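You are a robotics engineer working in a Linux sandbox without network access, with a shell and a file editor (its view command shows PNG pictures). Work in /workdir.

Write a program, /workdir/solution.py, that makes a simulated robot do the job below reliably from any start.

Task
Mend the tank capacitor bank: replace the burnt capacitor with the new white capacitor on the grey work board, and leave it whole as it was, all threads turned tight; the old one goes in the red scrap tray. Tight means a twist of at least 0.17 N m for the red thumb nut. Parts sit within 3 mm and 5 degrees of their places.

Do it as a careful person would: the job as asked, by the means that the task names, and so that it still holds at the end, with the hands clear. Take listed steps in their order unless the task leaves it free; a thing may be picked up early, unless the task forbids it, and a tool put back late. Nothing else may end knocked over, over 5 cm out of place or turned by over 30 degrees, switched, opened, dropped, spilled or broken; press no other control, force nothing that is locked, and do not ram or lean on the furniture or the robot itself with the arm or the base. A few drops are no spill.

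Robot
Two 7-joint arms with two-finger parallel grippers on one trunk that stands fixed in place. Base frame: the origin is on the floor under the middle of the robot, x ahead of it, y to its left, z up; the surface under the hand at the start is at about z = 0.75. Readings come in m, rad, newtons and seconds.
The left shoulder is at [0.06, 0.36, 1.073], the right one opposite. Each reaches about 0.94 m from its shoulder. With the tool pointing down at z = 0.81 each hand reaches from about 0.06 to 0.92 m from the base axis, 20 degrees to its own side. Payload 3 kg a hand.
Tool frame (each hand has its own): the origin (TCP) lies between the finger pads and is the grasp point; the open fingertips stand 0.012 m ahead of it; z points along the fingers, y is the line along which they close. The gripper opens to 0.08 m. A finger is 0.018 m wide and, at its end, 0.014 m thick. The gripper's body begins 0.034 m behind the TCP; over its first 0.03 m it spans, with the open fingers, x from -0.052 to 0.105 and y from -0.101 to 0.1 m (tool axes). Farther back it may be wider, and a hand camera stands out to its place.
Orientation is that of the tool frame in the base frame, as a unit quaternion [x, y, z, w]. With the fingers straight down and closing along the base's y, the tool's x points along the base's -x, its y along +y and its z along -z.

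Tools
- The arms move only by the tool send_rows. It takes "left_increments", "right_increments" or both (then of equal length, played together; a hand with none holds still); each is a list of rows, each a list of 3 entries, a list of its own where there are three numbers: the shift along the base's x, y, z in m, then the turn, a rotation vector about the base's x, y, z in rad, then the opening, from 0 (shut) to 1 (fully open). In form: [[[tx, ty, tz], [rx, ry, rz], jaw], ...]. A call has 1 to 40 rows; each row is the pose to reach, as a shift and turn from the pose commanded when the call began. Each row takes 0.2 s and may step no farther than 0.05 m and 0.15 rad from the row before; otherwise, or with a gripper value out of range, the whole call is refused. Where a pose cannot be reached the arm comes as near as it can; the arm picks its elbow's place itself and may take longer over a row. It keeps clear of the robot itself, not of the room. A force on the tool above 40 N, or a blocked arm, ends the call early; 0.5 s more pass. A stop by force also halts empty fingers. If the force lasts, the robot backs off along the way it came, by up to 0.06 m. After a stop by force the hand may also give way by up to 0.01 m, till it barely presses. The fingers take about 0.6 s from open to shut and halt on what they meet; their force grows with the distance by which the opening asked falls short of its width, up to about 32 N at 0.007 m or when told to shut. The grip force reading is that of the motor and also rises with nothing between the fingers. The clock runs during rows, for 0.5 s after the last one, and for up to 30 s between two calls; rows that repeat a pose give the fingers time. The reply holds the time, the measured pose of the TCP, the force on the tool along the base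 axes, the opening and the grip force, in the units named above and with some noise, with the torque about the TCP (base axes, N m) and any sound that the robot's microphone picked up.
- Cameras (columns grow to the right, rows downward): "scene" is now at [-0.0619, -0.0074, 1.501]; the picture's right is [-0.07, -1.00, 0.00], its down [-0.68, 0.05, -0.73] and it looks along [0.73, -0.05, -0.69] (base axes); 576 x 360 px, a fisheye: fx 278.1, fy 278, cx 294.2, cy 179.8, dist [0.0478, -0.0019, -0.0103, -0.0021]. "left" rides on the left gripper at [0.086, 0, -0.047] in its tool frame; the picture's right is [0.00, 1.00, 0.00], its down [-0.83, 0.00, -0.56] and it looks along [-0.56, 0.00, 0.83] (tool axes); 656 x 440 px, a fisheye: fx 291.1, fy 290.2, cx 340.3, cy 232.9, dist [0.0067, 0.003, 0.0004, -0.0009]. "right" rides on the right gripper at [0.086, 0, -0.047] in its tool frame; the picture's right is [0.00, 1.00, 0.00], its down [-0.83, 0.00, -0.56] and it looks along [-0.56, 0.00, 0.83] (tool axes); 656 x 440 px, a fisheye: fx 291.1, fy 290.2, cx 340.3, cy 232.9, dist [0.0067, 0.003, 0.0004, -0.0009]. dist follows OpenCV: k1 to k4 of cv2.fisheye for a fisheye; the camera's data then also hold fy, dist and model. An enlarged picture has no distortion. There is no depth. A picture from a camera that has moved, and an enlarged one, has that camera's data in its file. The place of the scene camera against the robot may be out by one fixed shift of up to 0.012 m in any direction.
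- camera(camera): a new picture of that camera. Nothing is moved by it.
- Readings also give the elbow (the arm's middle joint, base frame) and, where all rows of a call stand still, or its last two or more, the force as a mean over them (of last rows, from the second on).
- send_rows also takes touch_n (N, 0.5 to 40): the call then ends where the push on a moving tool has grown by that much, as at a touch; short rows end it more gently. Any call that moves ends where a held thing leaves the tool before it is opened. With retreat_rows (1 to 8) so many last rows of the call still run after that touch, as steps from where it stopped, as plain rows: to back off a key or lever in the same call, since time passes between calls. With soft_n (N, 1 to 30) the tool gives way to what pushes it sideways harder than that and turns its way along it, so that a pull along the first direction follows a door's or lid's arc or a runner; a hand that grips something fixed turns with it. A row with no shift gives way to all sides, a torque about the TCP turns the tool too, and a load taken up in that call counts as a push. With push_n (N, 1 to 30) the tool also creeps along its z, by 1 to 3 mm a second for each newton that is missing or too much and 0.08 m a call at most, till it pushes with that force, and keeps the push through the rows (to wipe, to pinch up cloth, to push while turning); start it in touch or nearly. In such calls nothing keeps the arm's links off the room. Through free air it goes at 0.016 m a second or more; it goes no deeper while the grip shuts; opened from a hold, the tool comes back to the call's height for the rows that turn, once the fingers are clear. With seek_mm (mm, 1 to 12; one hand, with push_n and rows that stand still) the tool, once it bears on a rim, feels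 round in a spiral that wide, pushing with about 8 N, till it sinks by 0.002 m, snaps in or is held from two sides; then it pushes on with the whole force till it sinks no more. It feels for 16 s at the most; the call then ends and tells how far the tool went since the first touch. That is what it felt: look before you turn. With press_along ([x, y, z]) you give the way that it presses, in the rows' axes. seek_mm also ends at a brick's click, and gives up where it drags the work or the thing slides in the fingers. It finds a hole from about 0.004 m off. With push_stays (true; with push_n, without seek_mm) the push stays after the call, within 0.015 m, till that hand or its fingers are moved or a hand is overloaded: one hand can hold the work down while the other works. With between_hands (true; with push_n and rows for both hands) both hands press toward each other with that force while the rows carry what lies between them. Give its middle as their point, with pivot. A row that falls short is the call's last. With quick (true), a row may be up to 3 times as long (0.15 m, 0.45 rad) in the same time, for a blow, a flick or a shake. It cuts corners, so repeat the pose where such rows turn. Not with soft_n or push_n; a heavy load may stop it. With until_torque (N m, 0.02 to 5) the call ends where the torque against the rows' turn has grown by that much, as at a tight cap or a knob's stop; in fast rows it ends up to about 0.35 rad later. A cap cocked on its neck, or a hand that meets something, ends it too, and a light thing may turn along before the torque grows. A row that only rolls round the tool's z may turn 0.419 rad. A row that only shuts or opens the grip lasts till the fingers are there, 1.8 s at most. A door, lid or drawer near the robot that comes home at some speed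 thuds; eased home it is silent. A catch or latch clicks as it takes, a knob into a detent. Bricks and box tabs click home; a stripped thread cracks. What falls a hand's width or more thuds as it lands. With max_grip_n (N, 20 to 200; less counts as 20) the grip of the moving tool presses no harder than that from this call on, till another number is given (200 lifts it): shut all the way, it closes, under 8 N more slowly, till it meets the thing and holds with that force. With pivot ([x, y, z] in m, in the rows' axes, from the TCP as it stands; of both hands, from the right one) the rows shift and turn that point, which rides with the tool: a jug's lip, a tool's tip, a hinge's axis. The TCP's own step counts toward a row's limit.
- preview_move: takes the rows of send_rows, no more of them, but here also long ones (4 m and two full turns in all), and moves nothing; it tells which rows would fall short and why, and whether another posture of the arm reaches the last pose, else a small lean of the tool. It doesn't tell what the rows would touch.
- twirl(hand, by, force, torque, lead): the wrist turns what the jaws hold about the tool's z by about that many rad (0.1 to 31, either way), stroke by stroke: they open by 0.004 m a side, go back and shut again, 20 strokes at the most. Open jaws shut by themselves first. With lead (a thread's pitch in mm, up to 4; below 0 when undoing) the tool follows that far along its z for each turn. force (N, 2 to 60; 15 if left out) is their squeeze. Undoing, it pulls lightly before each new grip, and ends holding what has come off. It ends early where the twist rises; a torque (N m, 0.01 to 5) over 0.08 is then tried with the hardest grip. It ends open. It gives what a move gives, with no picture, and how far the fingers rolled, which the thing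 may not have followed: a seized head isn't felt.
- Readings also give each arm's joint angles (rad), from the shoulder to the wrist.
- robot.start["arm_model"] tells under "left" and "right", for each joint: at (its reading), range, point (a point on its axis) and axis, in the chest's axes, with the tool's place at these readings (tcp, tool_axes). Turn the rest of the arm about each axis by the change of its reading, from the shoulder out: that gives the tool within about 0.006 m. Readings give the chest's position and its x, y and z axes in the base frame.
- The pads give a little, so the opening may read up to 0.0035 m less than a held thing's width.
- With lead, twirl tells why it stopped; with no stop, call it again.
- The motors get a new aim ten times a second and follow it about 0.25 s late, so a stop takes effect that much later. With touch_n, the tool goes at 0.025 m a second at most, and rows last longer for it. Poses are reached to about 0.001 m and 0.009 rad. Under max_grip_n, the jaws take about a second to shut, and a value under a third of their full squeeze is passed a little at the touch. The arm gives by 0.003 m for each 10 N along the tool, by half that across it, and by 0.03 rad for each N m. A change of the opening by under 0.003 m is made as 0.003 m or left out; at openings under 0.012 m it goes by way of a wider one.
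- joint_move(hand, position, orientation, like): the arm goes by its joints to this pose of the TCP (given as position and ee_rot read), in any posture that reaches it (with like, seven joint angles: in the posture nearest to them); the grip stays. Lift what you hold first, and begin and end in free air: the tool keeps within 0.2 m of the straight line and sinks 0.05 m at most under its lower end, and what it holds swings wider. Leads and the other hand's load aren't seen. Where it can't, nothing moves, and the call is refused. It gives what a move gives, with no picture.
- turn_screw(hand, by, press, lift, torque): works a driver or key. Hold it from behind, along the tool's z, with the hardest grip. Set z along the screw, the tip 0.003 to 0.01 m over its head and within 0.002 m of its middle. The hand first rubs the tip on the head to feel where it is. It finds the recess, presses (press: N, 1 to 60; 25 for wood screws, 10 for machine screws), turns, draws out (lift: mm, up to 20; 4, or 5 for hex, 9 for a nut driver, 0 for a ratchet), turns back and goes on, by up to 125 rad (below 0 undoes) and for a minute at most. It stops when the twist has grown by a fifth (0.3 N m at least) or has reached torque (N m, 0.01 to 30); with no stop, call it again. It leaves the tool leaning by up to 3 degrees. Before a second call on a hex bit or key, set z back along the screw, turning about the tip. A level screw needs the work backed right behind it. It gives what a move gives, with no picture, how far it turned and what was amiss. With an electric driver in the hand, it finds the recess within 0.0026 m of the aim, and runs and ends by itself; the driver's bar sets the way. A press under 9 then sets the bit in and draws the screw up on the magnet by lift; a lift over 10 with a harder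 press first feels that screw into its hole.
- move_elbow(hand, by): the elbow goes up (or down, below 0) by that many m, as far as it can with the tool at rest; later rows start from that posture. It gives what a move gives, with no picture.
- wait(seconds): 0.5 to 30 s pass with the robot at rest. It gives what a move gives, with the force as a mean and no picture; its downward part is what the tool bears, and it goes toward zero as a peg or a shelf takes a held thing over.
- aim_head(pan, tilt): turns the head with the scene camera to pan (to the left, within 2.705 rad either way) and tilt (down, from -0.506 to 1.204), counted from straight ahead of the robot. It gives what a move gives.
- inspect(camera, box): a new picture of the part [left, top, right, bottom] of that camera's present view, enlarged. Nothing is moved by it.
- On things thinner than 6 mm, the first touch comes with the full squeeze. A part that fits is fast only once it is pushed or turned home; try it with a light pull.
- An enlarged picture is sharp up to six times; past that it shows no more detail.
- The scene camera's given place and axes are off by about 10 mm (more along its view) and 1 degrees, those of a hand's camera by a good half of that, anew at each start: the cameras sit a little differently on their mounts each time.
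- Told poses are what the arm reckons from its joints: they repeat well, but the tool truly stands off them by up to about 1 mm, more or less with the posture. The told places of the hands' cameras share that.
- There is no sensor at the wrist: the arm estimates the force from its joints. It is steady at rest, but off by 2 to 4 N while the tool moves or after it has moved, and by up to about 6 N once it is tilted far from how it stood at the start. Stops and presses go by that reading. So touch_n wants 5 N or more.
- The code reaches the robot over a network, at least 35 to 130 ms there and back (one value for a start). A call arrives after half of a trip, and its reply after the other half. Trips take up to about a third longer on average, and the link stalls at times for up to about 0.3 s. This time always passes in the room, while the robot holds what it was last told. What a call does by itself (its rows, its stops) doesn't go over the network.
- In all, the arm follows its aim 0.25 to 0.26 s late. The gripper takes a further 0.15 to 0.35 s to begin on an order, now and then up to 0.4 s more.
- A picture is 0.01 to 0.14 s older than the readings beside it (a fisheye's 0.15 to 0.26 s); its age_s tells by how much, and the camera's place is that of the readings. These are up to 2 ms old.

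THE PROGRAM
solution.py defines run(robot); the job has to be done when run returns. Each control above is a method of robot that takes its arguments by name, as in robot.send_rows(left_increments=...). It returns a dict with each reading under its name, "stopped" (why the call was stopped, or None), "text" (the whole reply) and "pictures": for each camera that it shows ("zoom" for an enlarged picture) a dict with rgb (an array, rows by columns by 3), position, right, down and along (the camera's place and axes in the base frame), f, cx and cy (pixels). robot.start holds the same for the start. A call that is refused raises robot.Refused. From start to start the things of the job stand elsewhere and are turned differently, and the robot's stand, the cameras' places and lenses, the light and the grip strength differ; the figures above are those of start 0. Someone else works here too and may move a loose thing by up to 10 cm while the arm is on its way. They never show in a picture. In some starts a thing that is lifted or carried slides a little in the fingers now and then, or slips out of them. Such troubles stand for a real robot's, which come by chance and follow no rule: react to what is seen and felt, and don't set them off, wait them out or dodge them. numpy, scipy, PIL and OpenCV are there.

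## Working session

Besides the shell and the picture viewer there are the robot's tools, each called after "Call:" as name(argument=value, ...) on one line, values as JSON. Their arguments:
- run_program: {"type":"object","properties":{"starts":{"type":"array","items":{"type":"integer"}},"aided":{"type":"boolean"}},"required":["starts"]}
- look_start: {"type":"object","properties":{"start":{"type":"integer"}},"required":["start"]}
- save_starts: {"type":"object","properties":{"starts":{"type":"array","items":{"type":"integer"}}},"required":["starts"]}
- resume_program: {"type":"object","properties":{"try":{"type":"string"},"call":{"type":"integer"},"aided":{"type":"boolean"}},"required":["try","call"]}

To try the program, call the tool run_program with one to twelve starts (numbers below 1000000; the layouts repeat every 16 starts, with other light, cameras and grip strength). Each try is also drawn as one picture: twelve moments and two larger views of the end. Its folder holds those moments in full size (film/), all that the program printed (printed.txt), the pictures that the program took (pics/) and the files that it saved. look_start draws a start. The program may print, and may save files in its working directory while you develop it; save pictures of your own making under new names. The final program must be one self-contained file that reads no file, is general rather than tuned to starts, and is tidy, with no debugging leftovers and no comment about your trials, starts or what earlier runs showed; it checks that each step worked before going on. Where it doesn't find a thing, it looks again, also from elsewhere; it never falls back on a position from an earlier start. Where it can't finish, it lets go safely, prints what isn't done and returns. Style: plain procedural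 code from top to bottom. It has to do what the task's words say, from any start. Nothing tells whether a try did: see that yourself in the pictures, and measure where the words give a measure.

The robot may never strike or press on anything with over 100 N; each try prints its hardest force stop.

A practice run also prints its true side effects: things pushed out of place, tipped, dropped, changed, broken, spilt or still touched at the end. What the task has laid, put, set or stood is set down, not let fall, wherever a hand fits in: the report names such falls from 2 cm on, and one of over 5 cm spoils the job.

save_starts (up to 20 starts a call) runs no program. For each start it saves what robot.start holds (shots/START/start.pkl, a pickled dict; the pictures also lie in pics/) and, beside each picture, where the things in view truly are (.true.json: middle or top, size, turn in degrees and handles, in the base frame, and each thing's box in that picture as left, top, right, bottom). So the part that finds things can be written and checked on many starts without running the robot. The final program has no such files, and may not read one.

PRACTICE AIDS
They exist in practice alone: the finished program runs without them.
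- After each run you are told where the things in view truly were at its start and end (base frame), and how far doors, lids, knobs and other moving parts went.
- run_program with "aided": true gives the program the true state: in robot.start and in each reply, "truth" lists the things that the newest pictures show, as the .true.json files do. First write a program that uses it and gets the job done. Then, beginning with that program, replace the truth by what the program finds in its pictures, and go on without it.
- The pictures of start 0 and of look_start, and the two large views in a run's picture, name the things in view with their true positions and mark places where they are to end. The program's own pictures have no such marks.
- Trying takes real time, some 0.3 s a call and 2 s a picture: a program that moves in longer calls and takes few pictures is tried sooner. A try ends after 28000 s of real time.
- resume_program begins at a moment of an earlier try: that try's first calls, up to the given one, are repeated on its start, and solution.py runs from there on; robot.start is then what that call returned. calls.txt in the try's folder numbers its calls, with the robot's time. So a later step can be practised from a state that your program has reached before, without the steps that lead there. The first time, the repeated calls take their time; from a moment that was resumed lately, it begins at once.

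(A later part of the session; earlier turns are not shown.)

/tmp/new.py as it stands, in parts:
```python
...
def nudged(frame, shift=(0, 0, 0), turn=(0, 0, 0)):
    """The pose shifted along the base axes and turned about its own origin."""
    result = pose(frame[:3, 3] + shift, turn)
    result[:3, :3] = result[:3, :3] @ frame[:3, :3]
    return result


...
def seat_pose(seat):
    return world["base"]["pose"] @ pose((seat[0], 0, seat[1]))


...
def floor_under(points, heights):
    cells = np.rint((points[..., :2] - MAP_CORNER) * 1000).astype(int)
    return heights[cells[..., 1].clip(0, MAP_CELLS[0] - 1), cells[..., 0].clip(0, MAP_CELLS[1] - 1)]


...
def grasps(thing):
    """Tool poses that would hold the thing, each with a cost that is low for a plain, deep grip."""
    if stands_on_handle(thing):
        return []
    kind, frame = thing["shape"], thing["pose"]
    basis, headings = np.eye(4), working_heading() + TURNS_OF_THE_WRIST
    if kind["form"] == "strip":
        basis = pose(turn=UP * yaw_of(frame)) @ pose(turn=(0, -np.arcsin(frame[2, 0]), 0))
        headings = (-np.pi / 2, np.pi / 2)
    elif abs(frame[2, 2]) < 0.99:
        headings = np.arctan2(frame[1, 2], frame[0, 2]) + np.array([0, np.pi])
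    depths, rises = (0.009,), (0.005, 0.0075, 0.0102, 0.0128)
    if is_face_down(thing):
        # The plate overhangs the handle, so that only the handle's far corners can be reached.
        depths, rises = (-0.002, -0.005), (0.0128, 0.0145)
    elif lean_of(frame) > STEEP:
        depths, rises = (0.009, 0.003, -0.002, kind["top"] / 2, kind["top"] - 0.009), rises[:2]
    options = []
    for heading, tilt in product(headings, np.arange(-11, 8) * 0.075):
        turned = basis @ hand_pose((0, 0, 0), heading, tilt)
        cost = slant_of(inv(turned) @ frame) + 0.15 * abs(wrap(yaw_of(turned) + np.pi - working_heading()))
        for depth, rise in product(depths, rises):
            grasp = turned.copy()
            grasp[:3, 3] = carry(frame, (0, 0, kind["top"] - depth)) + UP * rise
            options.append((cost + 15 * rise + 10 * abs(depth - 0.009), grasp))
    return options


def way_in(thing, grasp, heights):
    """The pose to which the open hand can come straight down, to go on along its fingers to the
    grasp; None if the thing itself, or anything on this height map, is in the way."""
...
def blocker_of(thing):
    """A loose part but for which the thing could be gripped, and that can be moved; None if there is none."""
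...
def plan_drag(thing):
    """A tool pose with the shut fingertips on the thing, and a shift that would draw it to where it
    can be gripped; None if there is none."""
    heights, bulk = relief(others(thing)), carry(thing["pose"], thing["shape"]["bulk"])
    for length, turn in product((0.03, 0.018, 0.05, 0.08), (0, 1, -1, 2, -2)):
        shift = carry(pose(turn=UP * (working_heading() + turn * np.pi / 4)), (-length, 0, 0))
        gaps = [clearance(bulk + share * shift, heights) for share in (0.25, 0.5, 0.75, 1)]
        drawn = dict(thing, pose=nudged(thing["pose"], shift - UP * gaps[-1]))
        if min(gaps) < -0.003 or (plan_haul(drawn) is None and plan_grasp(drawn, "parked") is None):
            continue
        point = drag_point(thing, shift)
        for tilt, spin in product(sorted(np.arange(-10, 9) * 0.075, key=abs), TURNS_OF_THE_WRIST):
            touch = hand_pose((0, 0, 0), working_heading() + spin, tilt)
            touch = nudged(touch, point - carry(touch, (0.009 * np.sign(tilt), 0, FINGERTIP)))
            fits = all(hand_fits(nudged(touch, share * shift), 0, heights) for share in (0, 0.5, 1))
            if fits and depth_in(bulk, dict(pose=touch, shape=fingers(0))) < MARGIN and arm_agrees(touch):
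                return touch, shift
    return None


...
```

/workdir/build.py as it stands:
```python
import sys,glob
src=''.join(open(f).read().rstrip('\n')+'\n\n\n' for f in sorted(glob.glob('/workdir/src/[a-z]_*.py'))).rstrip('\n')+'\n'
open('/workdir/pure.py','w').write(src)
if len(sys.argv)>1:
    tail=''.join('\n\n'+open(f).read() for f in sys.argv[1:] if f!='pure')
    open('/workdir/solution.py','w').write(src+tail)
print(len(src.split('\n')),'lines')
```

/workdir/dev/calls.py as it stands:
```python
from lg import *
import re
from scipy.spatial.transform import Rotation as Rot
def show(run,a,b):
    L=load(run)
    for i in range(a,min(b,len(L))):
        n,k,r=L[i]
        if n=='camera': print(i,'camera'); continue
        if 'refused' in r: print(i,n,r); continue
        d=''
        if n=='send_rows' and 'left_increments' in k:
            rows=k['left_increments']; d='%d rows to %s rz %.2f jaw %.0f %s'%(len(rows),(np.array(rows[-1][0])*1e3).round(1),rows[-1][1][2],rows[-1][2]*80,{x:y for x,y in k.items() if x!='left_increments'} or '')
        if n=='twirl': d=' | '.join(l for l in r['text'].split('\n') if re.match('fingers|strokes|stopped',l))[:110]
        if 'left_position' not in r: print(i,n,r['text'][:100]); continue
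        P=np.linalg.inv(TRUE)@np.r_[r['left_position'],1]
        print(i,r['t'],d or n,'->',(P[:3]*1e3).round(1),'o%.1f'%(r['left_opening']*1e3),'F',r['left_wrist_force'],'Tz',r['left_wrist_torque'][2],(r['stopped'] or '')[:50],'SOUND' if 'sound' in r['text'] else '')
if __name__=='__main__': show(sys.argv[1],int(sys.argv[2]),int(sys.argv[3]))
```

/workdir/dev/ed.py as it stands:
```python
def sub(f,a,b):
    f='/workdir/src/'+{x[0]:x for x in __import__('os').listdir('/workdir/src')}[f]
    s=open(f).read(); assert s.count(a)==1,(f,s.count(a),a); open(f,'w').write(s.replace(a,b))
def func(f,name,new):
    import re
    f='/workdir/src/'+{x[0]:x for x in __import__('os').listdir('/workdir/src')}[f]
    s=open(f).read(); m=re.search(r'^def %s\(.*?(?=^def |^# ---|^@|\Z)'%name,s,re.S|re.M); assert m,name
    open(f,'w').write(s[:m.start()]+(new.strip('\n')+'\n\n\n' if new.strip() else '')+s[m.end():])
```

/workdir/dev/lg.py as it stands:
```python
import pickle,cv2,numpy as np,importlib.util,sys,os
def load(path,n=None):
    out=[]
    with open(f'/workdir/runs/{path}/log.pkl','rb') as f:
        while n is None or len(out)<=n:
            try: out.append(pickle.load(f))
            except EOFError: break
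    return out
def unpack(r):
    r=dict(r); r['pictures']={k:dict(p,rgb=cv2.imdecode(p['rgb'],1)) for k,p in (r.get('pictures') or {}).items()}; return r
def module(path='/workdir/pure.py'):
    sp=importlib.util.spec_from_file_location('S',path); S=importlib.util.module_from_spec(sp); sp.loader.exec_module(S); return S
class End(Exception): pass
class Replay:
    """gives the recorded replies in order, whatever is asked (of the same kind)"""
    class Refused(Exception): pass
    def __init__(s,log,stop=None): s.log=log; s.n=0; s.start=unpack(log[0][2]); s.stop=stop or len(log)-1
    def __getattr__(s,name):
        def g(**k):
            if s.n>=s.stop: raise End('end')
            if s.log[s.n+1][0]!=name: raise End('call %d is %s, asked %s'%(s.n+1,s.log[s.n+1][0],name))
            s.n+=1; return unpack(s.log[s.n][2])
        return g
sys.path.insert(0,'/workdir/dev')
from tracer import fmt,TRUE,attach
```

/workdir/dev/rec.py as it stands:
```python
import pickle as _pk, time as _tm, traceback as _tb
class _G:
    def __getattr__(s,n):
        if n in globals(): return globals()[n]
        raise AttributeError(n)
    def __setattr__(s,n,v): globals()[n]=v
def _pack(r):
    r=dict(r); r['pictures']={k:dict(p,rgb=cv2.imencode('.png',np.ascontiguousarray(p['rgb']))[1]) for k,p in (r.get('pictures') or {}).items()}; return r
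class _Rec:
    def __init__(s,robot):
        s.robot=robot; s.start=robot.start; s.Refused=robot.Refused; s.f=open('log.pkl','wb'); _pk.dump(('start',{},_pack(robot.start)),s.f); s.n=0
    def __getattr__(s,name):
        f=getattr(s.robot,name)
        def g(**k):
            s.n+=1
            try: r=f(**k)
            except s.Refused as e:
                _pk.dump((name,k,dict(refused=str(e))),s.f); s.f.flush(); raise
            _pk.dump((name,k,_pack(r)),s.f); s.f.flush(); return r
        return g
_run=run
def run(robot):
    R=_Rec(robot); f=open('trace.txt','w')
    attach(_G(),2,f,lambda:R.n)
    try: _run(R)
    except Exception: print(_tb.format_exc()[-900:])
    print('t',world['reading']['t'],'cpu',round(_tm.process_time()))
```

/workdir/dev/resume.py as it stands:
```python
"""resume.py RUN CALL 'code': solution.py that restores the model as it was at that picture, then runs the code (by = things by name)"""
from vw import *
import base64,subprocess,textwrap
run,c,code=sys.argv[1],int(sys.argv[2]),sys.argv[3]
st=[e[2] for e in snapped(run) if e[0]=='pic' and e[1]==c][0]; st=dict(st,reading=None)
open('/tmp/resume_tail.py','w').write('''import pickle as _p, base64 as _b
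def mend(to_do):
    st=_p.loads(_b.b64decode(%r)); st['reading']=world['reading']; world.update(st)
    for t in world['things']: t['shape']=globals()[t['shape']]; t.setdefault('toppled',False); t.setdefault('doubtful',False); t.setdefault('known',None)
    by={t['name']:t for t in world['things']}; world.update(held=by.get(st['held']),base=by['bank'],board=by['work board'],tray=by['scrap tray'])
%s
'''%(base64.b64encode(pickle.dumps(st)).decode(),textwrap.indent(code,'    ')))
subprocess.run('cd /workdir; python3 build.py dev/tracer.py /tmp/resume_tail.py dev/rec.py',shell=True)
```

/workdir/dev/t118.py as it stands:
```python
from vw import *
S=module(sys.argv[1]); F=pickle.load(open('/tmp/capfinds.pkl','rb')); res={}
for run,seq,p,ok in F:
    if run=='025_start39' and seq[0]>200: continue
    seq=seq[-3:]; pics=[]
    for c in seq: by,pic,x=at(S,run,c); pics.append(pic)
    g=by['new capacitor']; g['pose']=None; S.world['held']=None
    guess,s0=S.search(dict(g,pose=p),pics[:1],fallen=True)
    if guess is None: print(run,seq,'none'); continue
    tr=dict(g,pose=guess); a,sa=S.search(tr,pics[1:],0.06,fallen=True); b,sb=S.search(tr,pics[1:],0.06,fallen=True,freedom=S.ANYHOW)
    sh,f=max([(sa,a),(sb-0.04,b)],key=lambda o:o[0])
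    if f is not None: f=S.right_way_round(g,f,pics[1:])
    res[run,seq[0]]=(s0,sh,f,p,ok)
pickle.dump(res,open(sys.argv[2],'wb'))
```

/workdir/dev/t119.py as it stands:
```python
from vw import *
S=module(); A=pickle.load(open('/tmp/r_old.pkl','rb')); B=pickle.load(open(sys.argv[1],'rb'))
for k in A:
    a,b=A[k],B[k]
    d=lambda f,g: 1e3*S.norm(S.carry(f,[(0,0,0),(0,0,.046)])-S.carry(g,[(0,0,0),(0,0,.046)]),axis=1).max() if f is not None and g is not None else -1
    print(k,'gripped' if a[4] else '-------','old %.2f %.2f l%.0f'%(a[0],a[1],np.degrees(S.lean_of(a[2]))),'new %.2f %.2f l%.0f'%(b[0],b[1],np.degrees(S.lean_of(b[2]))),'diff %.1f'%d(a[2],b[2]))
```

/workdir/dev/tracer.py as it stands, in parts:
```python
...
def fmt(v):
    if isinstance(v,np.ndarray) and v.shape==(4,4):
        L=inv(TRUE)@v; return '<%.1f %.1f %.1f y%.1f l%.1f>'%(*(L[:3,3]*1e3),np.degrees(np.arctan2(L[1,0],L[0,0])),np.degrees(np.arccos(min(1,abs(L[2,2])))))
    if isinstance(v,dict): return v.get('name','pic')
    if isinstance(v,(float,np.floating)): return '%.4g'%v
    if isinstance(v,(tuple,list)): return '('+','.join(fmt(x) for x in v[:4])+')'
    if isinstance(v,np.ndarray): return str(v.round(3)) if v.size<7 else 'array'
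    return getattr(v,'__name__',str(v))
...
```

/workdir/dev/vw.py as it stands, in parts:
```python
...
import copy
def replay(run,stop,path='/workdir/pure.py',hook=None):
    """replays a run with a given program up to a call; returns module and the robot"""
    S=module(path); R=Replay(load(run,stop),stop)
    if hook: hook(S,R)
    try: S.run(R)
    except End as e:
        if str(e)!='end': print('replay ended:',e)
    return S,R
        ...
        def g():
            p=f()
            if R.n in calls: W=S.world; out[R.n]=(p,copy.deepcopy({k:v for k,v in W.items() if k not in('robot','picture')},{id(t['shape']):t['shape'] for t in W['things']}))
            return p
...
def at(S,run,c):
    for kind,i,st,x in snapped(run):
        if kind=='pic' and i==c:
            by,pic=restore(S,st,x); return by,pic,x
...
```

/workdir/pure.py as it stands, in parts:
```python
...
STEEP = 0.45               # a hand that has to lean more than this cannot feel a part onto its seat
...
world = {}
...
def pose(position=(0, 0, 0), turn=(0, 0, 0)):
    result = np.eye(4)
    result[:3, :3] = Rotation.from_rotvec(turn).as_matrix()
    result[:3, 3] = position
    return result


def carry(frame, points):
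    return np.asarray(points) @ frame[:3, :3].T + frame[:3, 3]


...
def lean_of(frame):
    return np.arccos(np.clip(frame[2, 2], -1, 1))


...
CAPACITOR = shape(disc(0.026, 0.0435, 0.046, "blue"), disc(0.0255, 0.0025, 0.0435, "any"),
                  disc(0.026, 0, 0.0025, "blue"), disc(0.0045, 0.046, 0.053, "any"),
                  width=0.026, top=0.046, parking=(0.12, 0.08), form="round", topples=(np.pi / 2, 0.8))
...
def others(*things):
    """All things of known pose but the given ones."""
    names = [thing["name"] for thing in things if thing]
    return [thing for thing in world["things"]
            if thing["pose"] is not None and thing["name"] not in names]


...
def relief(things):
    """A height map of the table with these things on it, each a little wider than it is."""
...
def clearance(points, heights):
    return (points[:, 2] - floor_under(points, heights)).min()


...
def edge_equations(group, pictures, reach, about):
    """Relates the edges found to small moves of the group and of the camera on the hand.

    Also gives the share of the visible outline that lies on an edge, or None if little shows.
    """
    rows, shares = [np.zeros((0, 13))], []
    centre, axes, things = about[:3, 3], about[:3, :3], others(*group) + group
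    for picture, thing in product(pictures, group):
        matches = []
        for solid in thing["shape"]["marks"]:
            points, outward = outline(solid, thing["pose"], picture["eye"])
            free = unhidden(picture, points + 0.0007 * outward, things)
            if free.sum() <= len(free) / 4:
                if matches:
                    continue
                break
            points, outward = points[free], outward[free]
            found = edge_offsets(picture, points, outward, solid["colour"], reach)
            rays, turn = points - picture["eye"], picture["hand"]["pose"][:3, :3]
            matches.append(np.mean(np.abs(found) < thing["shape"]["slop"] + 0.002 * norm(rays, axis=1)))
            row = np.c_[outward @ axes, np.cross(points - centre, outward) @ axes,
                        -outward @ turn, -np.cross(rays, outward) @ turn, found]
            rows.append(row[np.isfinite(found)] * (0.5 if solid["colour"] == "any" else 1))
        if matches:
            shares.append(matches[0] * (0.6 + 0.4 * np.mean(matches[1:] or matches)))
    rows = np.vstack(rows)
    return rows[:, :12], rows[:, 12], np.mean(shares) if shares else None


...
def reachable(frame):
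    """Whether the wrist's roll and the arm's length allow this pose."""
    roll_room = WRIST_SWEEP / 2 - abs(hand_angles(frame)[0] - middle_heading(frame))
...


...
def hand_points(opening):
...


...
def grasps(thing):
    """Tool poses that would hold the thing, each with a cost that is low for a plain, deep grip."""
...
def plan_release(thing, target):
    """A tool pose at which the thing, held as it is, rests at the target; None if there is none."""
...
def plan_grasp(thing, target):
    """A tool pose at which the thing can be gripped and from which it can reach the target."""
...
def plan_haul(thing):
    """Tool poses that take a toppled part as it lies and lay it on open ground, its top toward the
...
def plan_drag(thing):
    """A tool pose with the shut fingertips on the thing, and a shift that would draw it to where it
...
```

```bash
cd /workdir/dev; sed -i "s/g\['pose'\]=None; S.world/g['pose']=None; g['known']=None; S.world/" t118.py; time (python3 t118.py /tmp/old.py /tmp/r_old.pkl & python3 t118.py /tmp/new.py /tmp/r_new.pkl; wait); python3 t119.py /tmp/r_new.pkl
```

```text
('018_start50', 148) ------- old 0.90 0.81 l90 new 0.89 0.79 l90 diff 1.1
('018_start50', 164) ------- old 0.68 0.75 l90 new 0.76 0.72 l90 diff 0.0
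('018_start50', 184) gripped old 0.66 0.77 l90 new 0.74 0.72 l90 diff 0.0
('021_start0', 216) ------- old 0.84 0.85 l0 new 0.84 0.85 l0 diff 0.0
('021_start0', 233) gripped old 0.97 0.78 l90 new 0.93 0.86 l90 diff 0.0
('021_start0', 257) gripped old 0.91 0.70 l90 new 0.81 0.80 l90 diff 0.1
('021_start0', 285) gripped old 0.86 0.87 l0 new 0.86 0.87 l0 diff 0.0
('021_start10', 171) gripped old 0.73 0.75 l114 new 0.74 0.84 l114 diff 0.0
('021_start10', 195) gripped old 0.80 0.72 l90 new 0.81 0.83 l90 diff 0.1
('021_start10', 227) gripped old 0.85 0.87 l0 new 0.85 0.87 l0 diff 0.0
('021_start15', 216) gripped old 0.81 0.85 l90 new 0.84 0.89 l90 diff 0.8
('021_start15', 298) gripped old 0.77 0.64 l90 new 0.82 0.81 l90 diff 0.0
('021_start4', 206) ------- old 0.86 0.86 l0 new 0.86 0.86 l0 diff 0.0
('021_start4', 223) gripped old 0.68 0.69 l82 new 0.71 0.79 l82 diff 0.0
('021_start4', 253) gripped old 0.80 0.68 l0 new 0.72 0.68 l0 diff 0.0
('022_start56', 174) gripped old 0.81 0.68 l90 new 0.80 0.80 l90 diff 0.6
('022_start56', 202) ------- old 0.86 0.87 l0 new 0.86 0.87 l0 diff 0.0
('022_start56', 219) gripped old 0.81 0.59 l90 new 0.80 0.75 l90 diff 0.0
('022_start56', 248) gripped old 0.86 0.86 l0 new 0.86 0.86 l0 diff 0.0
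('022_start58', 153) gripped old 0.97 0.68 l90 new 0.93 0.81 l90 diff 0.0
('022_start58', 182) gripped old 0.86 0.86 l0 new 0.86 0.86 l0 diff 0.0
('022_start59', 190) gripped old 0.85 0.86 l0 new 0.85 0.86 l0 diff 0.0
('022_start62', 156) gripped old 0.85 0.85 l0 new 0.85 0.85 l0 diff 0.0
('022_start63', 198) gripped old 0.83 0.77 l90 new 0.89 0.89 l90 diff 0.0
('022_start63', 226) ------- old 0.86 0.86 l0 new 0.86 0.86 l0 diff 0.0
('022_start63', 273) gripped old 0.75 0.92 l90 new 0.84 0.86 l90 diff 0.2
('022_start63', 302) gripped old 0.81 0.74 l90 new 0.79 0.79 l90 diff 0.0
('022_start67', 158) gripped old 0.85 0.84 l0 new 0.85 0.84 l0 diff 0.0
('025_start1', 153) gripped old 0.82 0.84 l0 new 0.82 0.84 l0 diff 0.0
('025_start39', 149) gripped old 0.87 0.86 l90 new 0.83 0.86 l90 diff 0.0
('025_start39', 175) ------- old 0.68 0.76 l80 new 0.69 0.78 l81 diff 0.2
('025_start39', 193) ------- old 0.58 0.77 l81 new 0.65 0.77 l81 diff 0.2
('049_start1', 201) gripped old 0.82 0.85 l0 new 0.82 0.85 l0 diff 0.0
('049_start22', 186) gripped old 0.78 0.72 l90 new 0.79 0.85 l90 diff 0.0
('049_start22', 217) ------- old 0.86 0.86 l0 new 0.86 0.86 l0 diff 0.0
('049_start22', 234) ------- old 0.69 0.74 l60 new 0.73 0.80 l60 diff 0.0
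('049_start24', 167) gripped old 0.80 0.68 l90 new 0.87 0.79 l90 diff 0.1
('049_start24', 194) gripped old 0.90 0.53 l91 new 0.86 0.67 l90 diff 1.2
('049_start24', 224) ------- old 0.66 0.62 l90 new 0.62 0.65 l90 diff 89.2
('049_start24', 242) ------- old 0.61 0.57 l90 new 0.57 0.64 l90 diff 43.2
('049_start24', 260) ------- old 0.60 0.58 l90 new 0.58 0.64 l90 diff 43.5
('049_start24', 282) ------- old 0.66 0.55 l90 new 0.57 0.63 l90 diff 43.3
('049_start24', 300) ------- old 0.54 0.61 l90 new 0.64 0.63 l90 diff 43.5
('049_start24', 322) ------- old 0.61 0.55 l90 new 0.62 0.65 l90 diff 43.2
('049_start24', 340) ------- old 0.69 0.59 l90 new 0.57 0.63 l90 diff 43.3
real	7m32.306s
user	14m47.554s
sys	0m4.073s
```

```bash
cd /workdir; cat > /tmp/e.py <<'EOF'
exec(open('/workdir/dev/ed.py').read())
sub('b','''        if matches:
            shares.append(matches[0] * (0.6 + 0.4 * np.mean(matches[1:] or matches)))
''','''        if matches and thing["shape"] is CAPACITOR and lean_of(thing["pose"]) > STEEP:
            shares.append(np.mean(matches[:3]))   # as it lies, its top tells no more than its side and foot
        elif matches:
            shares.append(matches[0] * (0.6 + 0.4 * np.mean(matches[1:] or matches)))
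''')
EOF
python3 /tmp/e.py; python3 build.py pure; awk 'length>110' pure.py; cd dev; cat > t120.py <<'EOF'
from vw import *
S=module(); S.arm_agrees=lambda f:True; R=pickle.load(open('/tmp/r_new.pkl','rb'))
for k in R:
    if S.lean_of(R[k][2])<0.5: continue
    by,pic,x=at(S,*k); g=by['new capacitor']; g.update(pose=R[k][2],toppled=True,place='loose'); S.world['held']=None
    gr=S.plan_grasp(g,'parked')
    if gr is None: print(k,fmt(g['pose']),'no grasp; haul',S.plan_haul(g) is not None); continue
    g['grip']=S.inv(gr)@g['pose']; r=S.plan_release(g,'parked'); print(k,fmt(g['pose']),'grasp',fmt(gr),'grip',np.round(g['grip'][:3,3]*1e3),'release',fmt(r),'lean %.0f'%np.degrees(S.lean_of(r@g['grip'])),'haul',S.plan_haul(g) is not None)
EOF
python3 t120.py
```

```text
1662 lines
('018_start50', 148) <-151.9 -23.1 13.7 y86.1 l90.0> grasp <-129.0 -24.7 21.2 y-3.9 l0.0> grip [-23.   0.   7.] release <-195.9 142.4 27.4 y-44.9 l61.4> lean 29 haul False
('018_start50', 164) <-152.2 -23.4 13.7 y86.5 l90.0> grasp <-129.2 -24.8 21.2 y-3.5 l0.0> grip [-23.   0.   8.] release <-195.9 142.4 27.4 y-44.9 l61.4> lean 29 haul False
('018_start50', 184) <-152.4 -23.1 13.7 y86.3 l90.0> grasp <-129.5 -24.5 21.2 y-3.7 l0.0> grip [-23.  -0.   8.] release <-195.9 142.4 27.4 y-44.9 l61.4> lean 29 haul False
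('021_start0', 233) <-29.3 56.6 13.0 y167.0 l90.0> grasp <-21.0 92.6 20.5 y77.0 l30.1> grip [-28.  -0.  25.] release <-151.9 136.6 30.9 y15.0 l59.9> lean 0 haul False
('021_start0', 257) <-142.7 107.2 7.0 y-178.0 l90.0> grasp <-144.0 144.2 14.5 y92.0 l30.1> grip [-28.  -0.  25.] release <-137.1 138.5 30.9 y180.0 l59.9> lean 0 haul False
('021_start10', 171) <-2.2 35.2 30.4 y19.8 l65.9> grasp <-12.1 67.6 22.8 y107.0 l25.8> grip [-34.   0.   8.] release <-259.1 137.6 36.0 y-14.8 l65.4> lean 23 haul False
('021_start10', 195) <-252.0 104.9 7.2 y-179.6 l90.0> grasp <-252.3 141.9 12.2 y90.4 l30.1> grip [-30.   0.  23.] release <-262.0 138.3 31.1 y-14.8 l59.9> lean 0 haul False
('021_start15', 216) <-106.9 -50.8 13.2 y-179.4 l90.0> grasp <-106.5 -87.8 18.2 y90.6 l8.6> grip [37.  0. -1.] release <-191.5 129.1 28.9 y90.1 l38.4> lean 60 haul False
('021_start15', 298) <-127.0 144.7 7.2 y47.4 l90.0> grasp <-154.3 169.7 12.2 y-42.6 l47.3> grip [21.  0. 31.] release <-191.5 143.1 32.0 y90.1 l39.9> lean 3 haul True
('021_start4', 223) <-44.0 143.0 7.6 y-161.2 l82.0> grasp <-31.2 102.4 21.1 y107.6 l25.8> grip [32.  0. 31.] release <-303.1 142.0 41.1 y90.0 l44.8> lean 11 haul False
('022_start56', 174) <-124.3 15.1 14.1 y99.0 l90.0> grasp <-160.8 9.3 21.6 y9.0 l30.1> grip [28.  0. 25.] release <-191.8 141.2 37.9 y90.2 l42.7> lean 17 haul False
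('022_start56', 219) <-153.9 120.1 8.1 y179.6 l90.0> grasp <-153.7 157.1 13.1 y89.6 l30.1> grip [-30.   0.  23.] release <-195.3 141.7 32.0 y-44.8 l59.9> lean 0 haul False
('022_start58', 153) <25.2 66.3 13.6 y1.2 l90.0> grasp <24.5 103.3 21.1 y91.2 l30.1> grip [-28.   0.  25.] release <-201.0 143.4 31.5 y-44.7 l59.9> lean 0 haul False
('022_start63', 198) <-153.5 -27.7 12.9 y83.8 l90.0> grasp <-190.3 -23.7 20.4 y-6.2 l30.1> grip [28.  0. 25.] release <-192.4 141.3 36.7 y90.1 l42.7> lean 17 haul False
('022_start63', 273) <-83.8 104.2 12.9 y73.2 l90.0> grasp <-61.8 97.6 17.9 y-16.8 l43.0> grip [-20.   0. -12.] release <-193.3 139.2 20.5 y-44.9 l58.5> lean 74 haul True
('022_start63', 302) <-205.5 159.9 6.9 y29.9 l90.0> grasp <-201.0 152.1 14.4 y119.9 l30.1> grip [ 4.  0. 11.] release <-192.4 151.5 14.7 y90.1 l31.3> lean 29 haul False
('025_start39', 149) <-151.6 21.0 13.1 y121.5 l90.0> grasp <-159.3 16.3 20.6 y31.5 l30.1> grip [ 4.  0. 11.] release <-191.8 150.5 14.9 y90.2 l31.3> lean 29 haul False
('025_start39', 175) <-196.5 144.3 6.8 y3.1 l80.6> grasp <-194.1 107.8 17.9 y93.8 l25.8> grip [28.  0. 26.] release <-191.8 139.1 38.1 y90.2 l43.4> lean 11 haul False
('025_start39', 193) <-196.5 144.2 6.8 y-175.9 l80.8> grasp <-194.2 107.7 17.7 y93.6 l25.8> grip [28.  0. 26.] release <-191.8 139.1 38.4 y90.2 l43.5> lean 11 haul False
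('049_start22', 186) <-119.4 34.5 12.4 y103.3 l90.0> grasp <-155.5 26.0 17.4 y13.3 l21.5> grip [33.  0. 18.] release <-191.7 136.5 36.2 y90.1 l42.7> lean 26 haul False
('049_start22', 234) <-65.2 53.1 10.8 y-148.2 l59.5> grasp <-91.4 71.3 34.5 y-34.7 l47.3> grip [ 4. -0. 40.] release <-191.7 142.4 32.8 y90.1 l12.3> lean 0 haul False
('049_start24', 167) <-164.7 -16.5 13.4 y-147.8 l90.0> grasp <-169.5 -8.9 20.9 y122.2 l4.3> grip [-8.  0.  8.] release <-201.7 148.6 16.1 y-44.9 l54.2> lean 32 haul False
('049_start24', 194) <-192.2 146.5 7.4 y52.8 l90.0> grasp <-185.1 141.0 14.9 y142.8 l30.1> grip [ 4. -0. 11.] release <-192.0 152.2 15.2 y90.1 l31.3> lean 29 haul True
('049_start24', 224) <-190.6 153.2 7.4 y-176.9 l90.0> grasp <-188.6 116.2 12.4 y93.1 l21.5> grip [33. -0. 18.] release <-192.0 137.3 37.2 y90.1 l42.7> lean 26 haul False
('049_start24', 242) <-190.7 153.1 7.4 y-176.7 l90.0> grasp <-189.3 130.2 12.4 y93.3 l21.5> grip [20.  0. 13.] release <-192.0 143.2 26.4 y90.1 l37.0> lean 32 haul False
('049_start24', 260) <-182.8 146.6 7.4 y154.2 l90.0> grasp <-192.8 125.9 12.4 y64.2 l21.5> grip [20.  0. 13.] release <-192.0 143.2 26.4 y90.1 l37.0> lean 32 haul False
('049_start24', 282) <-183.0 146.9 7.4 y154.3 l90.0> grasp <-192.9 126.2 12.4 y64.3 l21.5> grip [20.  0. 13.] release <-192.0 143.2 26.4 y90.1 l37.0> lean 32 haul False
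('049_start24', 300) <-182.8 146.8 7.4 y154.1 l90.0> grasp <-192.9 126.1 12.4 y64.1 l21.5> grip [20. -0. 13.] release <-192.0 143.2 26.4 y90.1 l37.0> lean 32 haul False
('049_start24', 322) <-182.8 146.8 7.4 y154.4 l90.0> grasp <-192.8 126.0 12.4 y64.4 l21.5> grip [20.  0. 13.] release <-192.0 143.2 26.4 y90.1 l37.0> lean 32 haul False
('049_start24', 340) <-181.2 145.8 7.4 y154.3 l90.0> grasp <-191.1 125.1 12.4 y64.3 l21.5> grip [20.  0. 13.] release <-192.0 143.2 26.4 y90.1 l37.0> lean 32 haul False
```

```bash
cd /workdir/dev; grep -n " 461\.\| 458\.9" ../runs/049_start24/calls.txt | cut -c1-120; python3 resume.py 049_start24 224 'g=by["new capacitor"]; g["pose"]=world["board"]["pose"]@pose((-0.191,0.15,0.0)); g["place"]="held"
find(g)
transfer(g,g["seat"])'
```

```text
221:221 458.9 s send_rows
222:222 458.9 s camera
223:223 461.0 s send_rows
224:224 461.1 s camera
1662 lines
```

Call:
resume_program(try="049_start24", call=224)

```text
start 24: the program ran to its end; ended at 545 s after 51 calls; force stops 0; side effects: none; picture: runs/050_start24/film.png
truly, at the start (base frame, m): white capacitor middle [0.802, 0.095, 0.796], turned -135.0 degrees; white capacitor middle [0.776, 0.069, 0.796], turned -135.0 degrees; white capacitor middle [0.654, -0.026, 0.782], turned 121.0 degrees; white capacitor middle [0.725, 0.019, 0.796], turned -135.0 degrees; copper bus bar middle [0.764, 0.057, 0.824], turned -135.0 degrees; blue spacer sleeve middle [0.823, 0.116, 0.828], turned -135.0 degrees; blue spacer sleeve middle [0.704, -0.003, 0.828], turned -135.0 degrees; yellow guard middle [0.764, 0.057, 0.846], turned -135.0 degrees; red thumb nut middle [0.823, 0.116, 0.847], turned -135.0 degrees; red thumb nut middle [0.704, -0.003, 0.847],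 turned -135.0 degrees; burnt capacitor middle [0.751, 0.044, 0.796], turned -135.0 degrees; red scrap tray top [0.559, -0.099, 0.76], turned -135.0 degrees; red scrap tray middle [0.559, -0.099, 0.77], turned -135.0 degrees; tank bank leaflet middle [0.827, -0.183, 0.883], turned -135.0 degrees; capacitor bank base middle [0.764, 0.057, 0.806], turned -135.0 degrees; grey work board middle [0.764, 0.057, 0.758], turned -135.0 degrees
truly, at the end (base frame, m): white capacitor middle [0.802, 0.095, 0.796], turned -135.0 degrees; white capacitor middle [0.776, 0.07, 0.796], turned -135.0 degrees; white capacitor middle [0.751, 0.045, 0.796], turned 166.0 degrees; white capacitor middle [0.725, 0.019, 0.796], turned -135.0 degrees; copper bus bar middle [0.679, 0.143, 0.758], turned -135.0 degrees; blue spacer sleeve middle [0.73, 0.136, 0.765], turned -135.0 degrees; blue spacer sleeve middle [0.685, 0.091, 0.765], turned -135.0 degrees; yellow guard middle [0.652, 0.168, 0.759], turned -135.0 degrees; red thumb nut middle [0.774, 0.182, 0.762], turned 99.0 degrees; red thumb nut middle [0.627, 0.035, 0.762], turned 111.0 degrees; burnt capacitor middle [0.559, -0.099, 0.786], turned -75.0 degrees; red scrap tray top [0.559, -0.099, 0.76], turned -135.0 degrees; capacitor bank base middle [0.764, 0.057, 0.806], turned -135.0 degrees; grey work board middle [0.764, 0.057, 0.758], turned -135.0 degrees; tank bank leaflet middle [0.827, -0.183, 0.883], turned -135.0 degrees; red scrap tray middle [0.559, -0.099, 0.77], turned -135.0 degrees
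The bank is mended.
t 545.3 cpu 20
```

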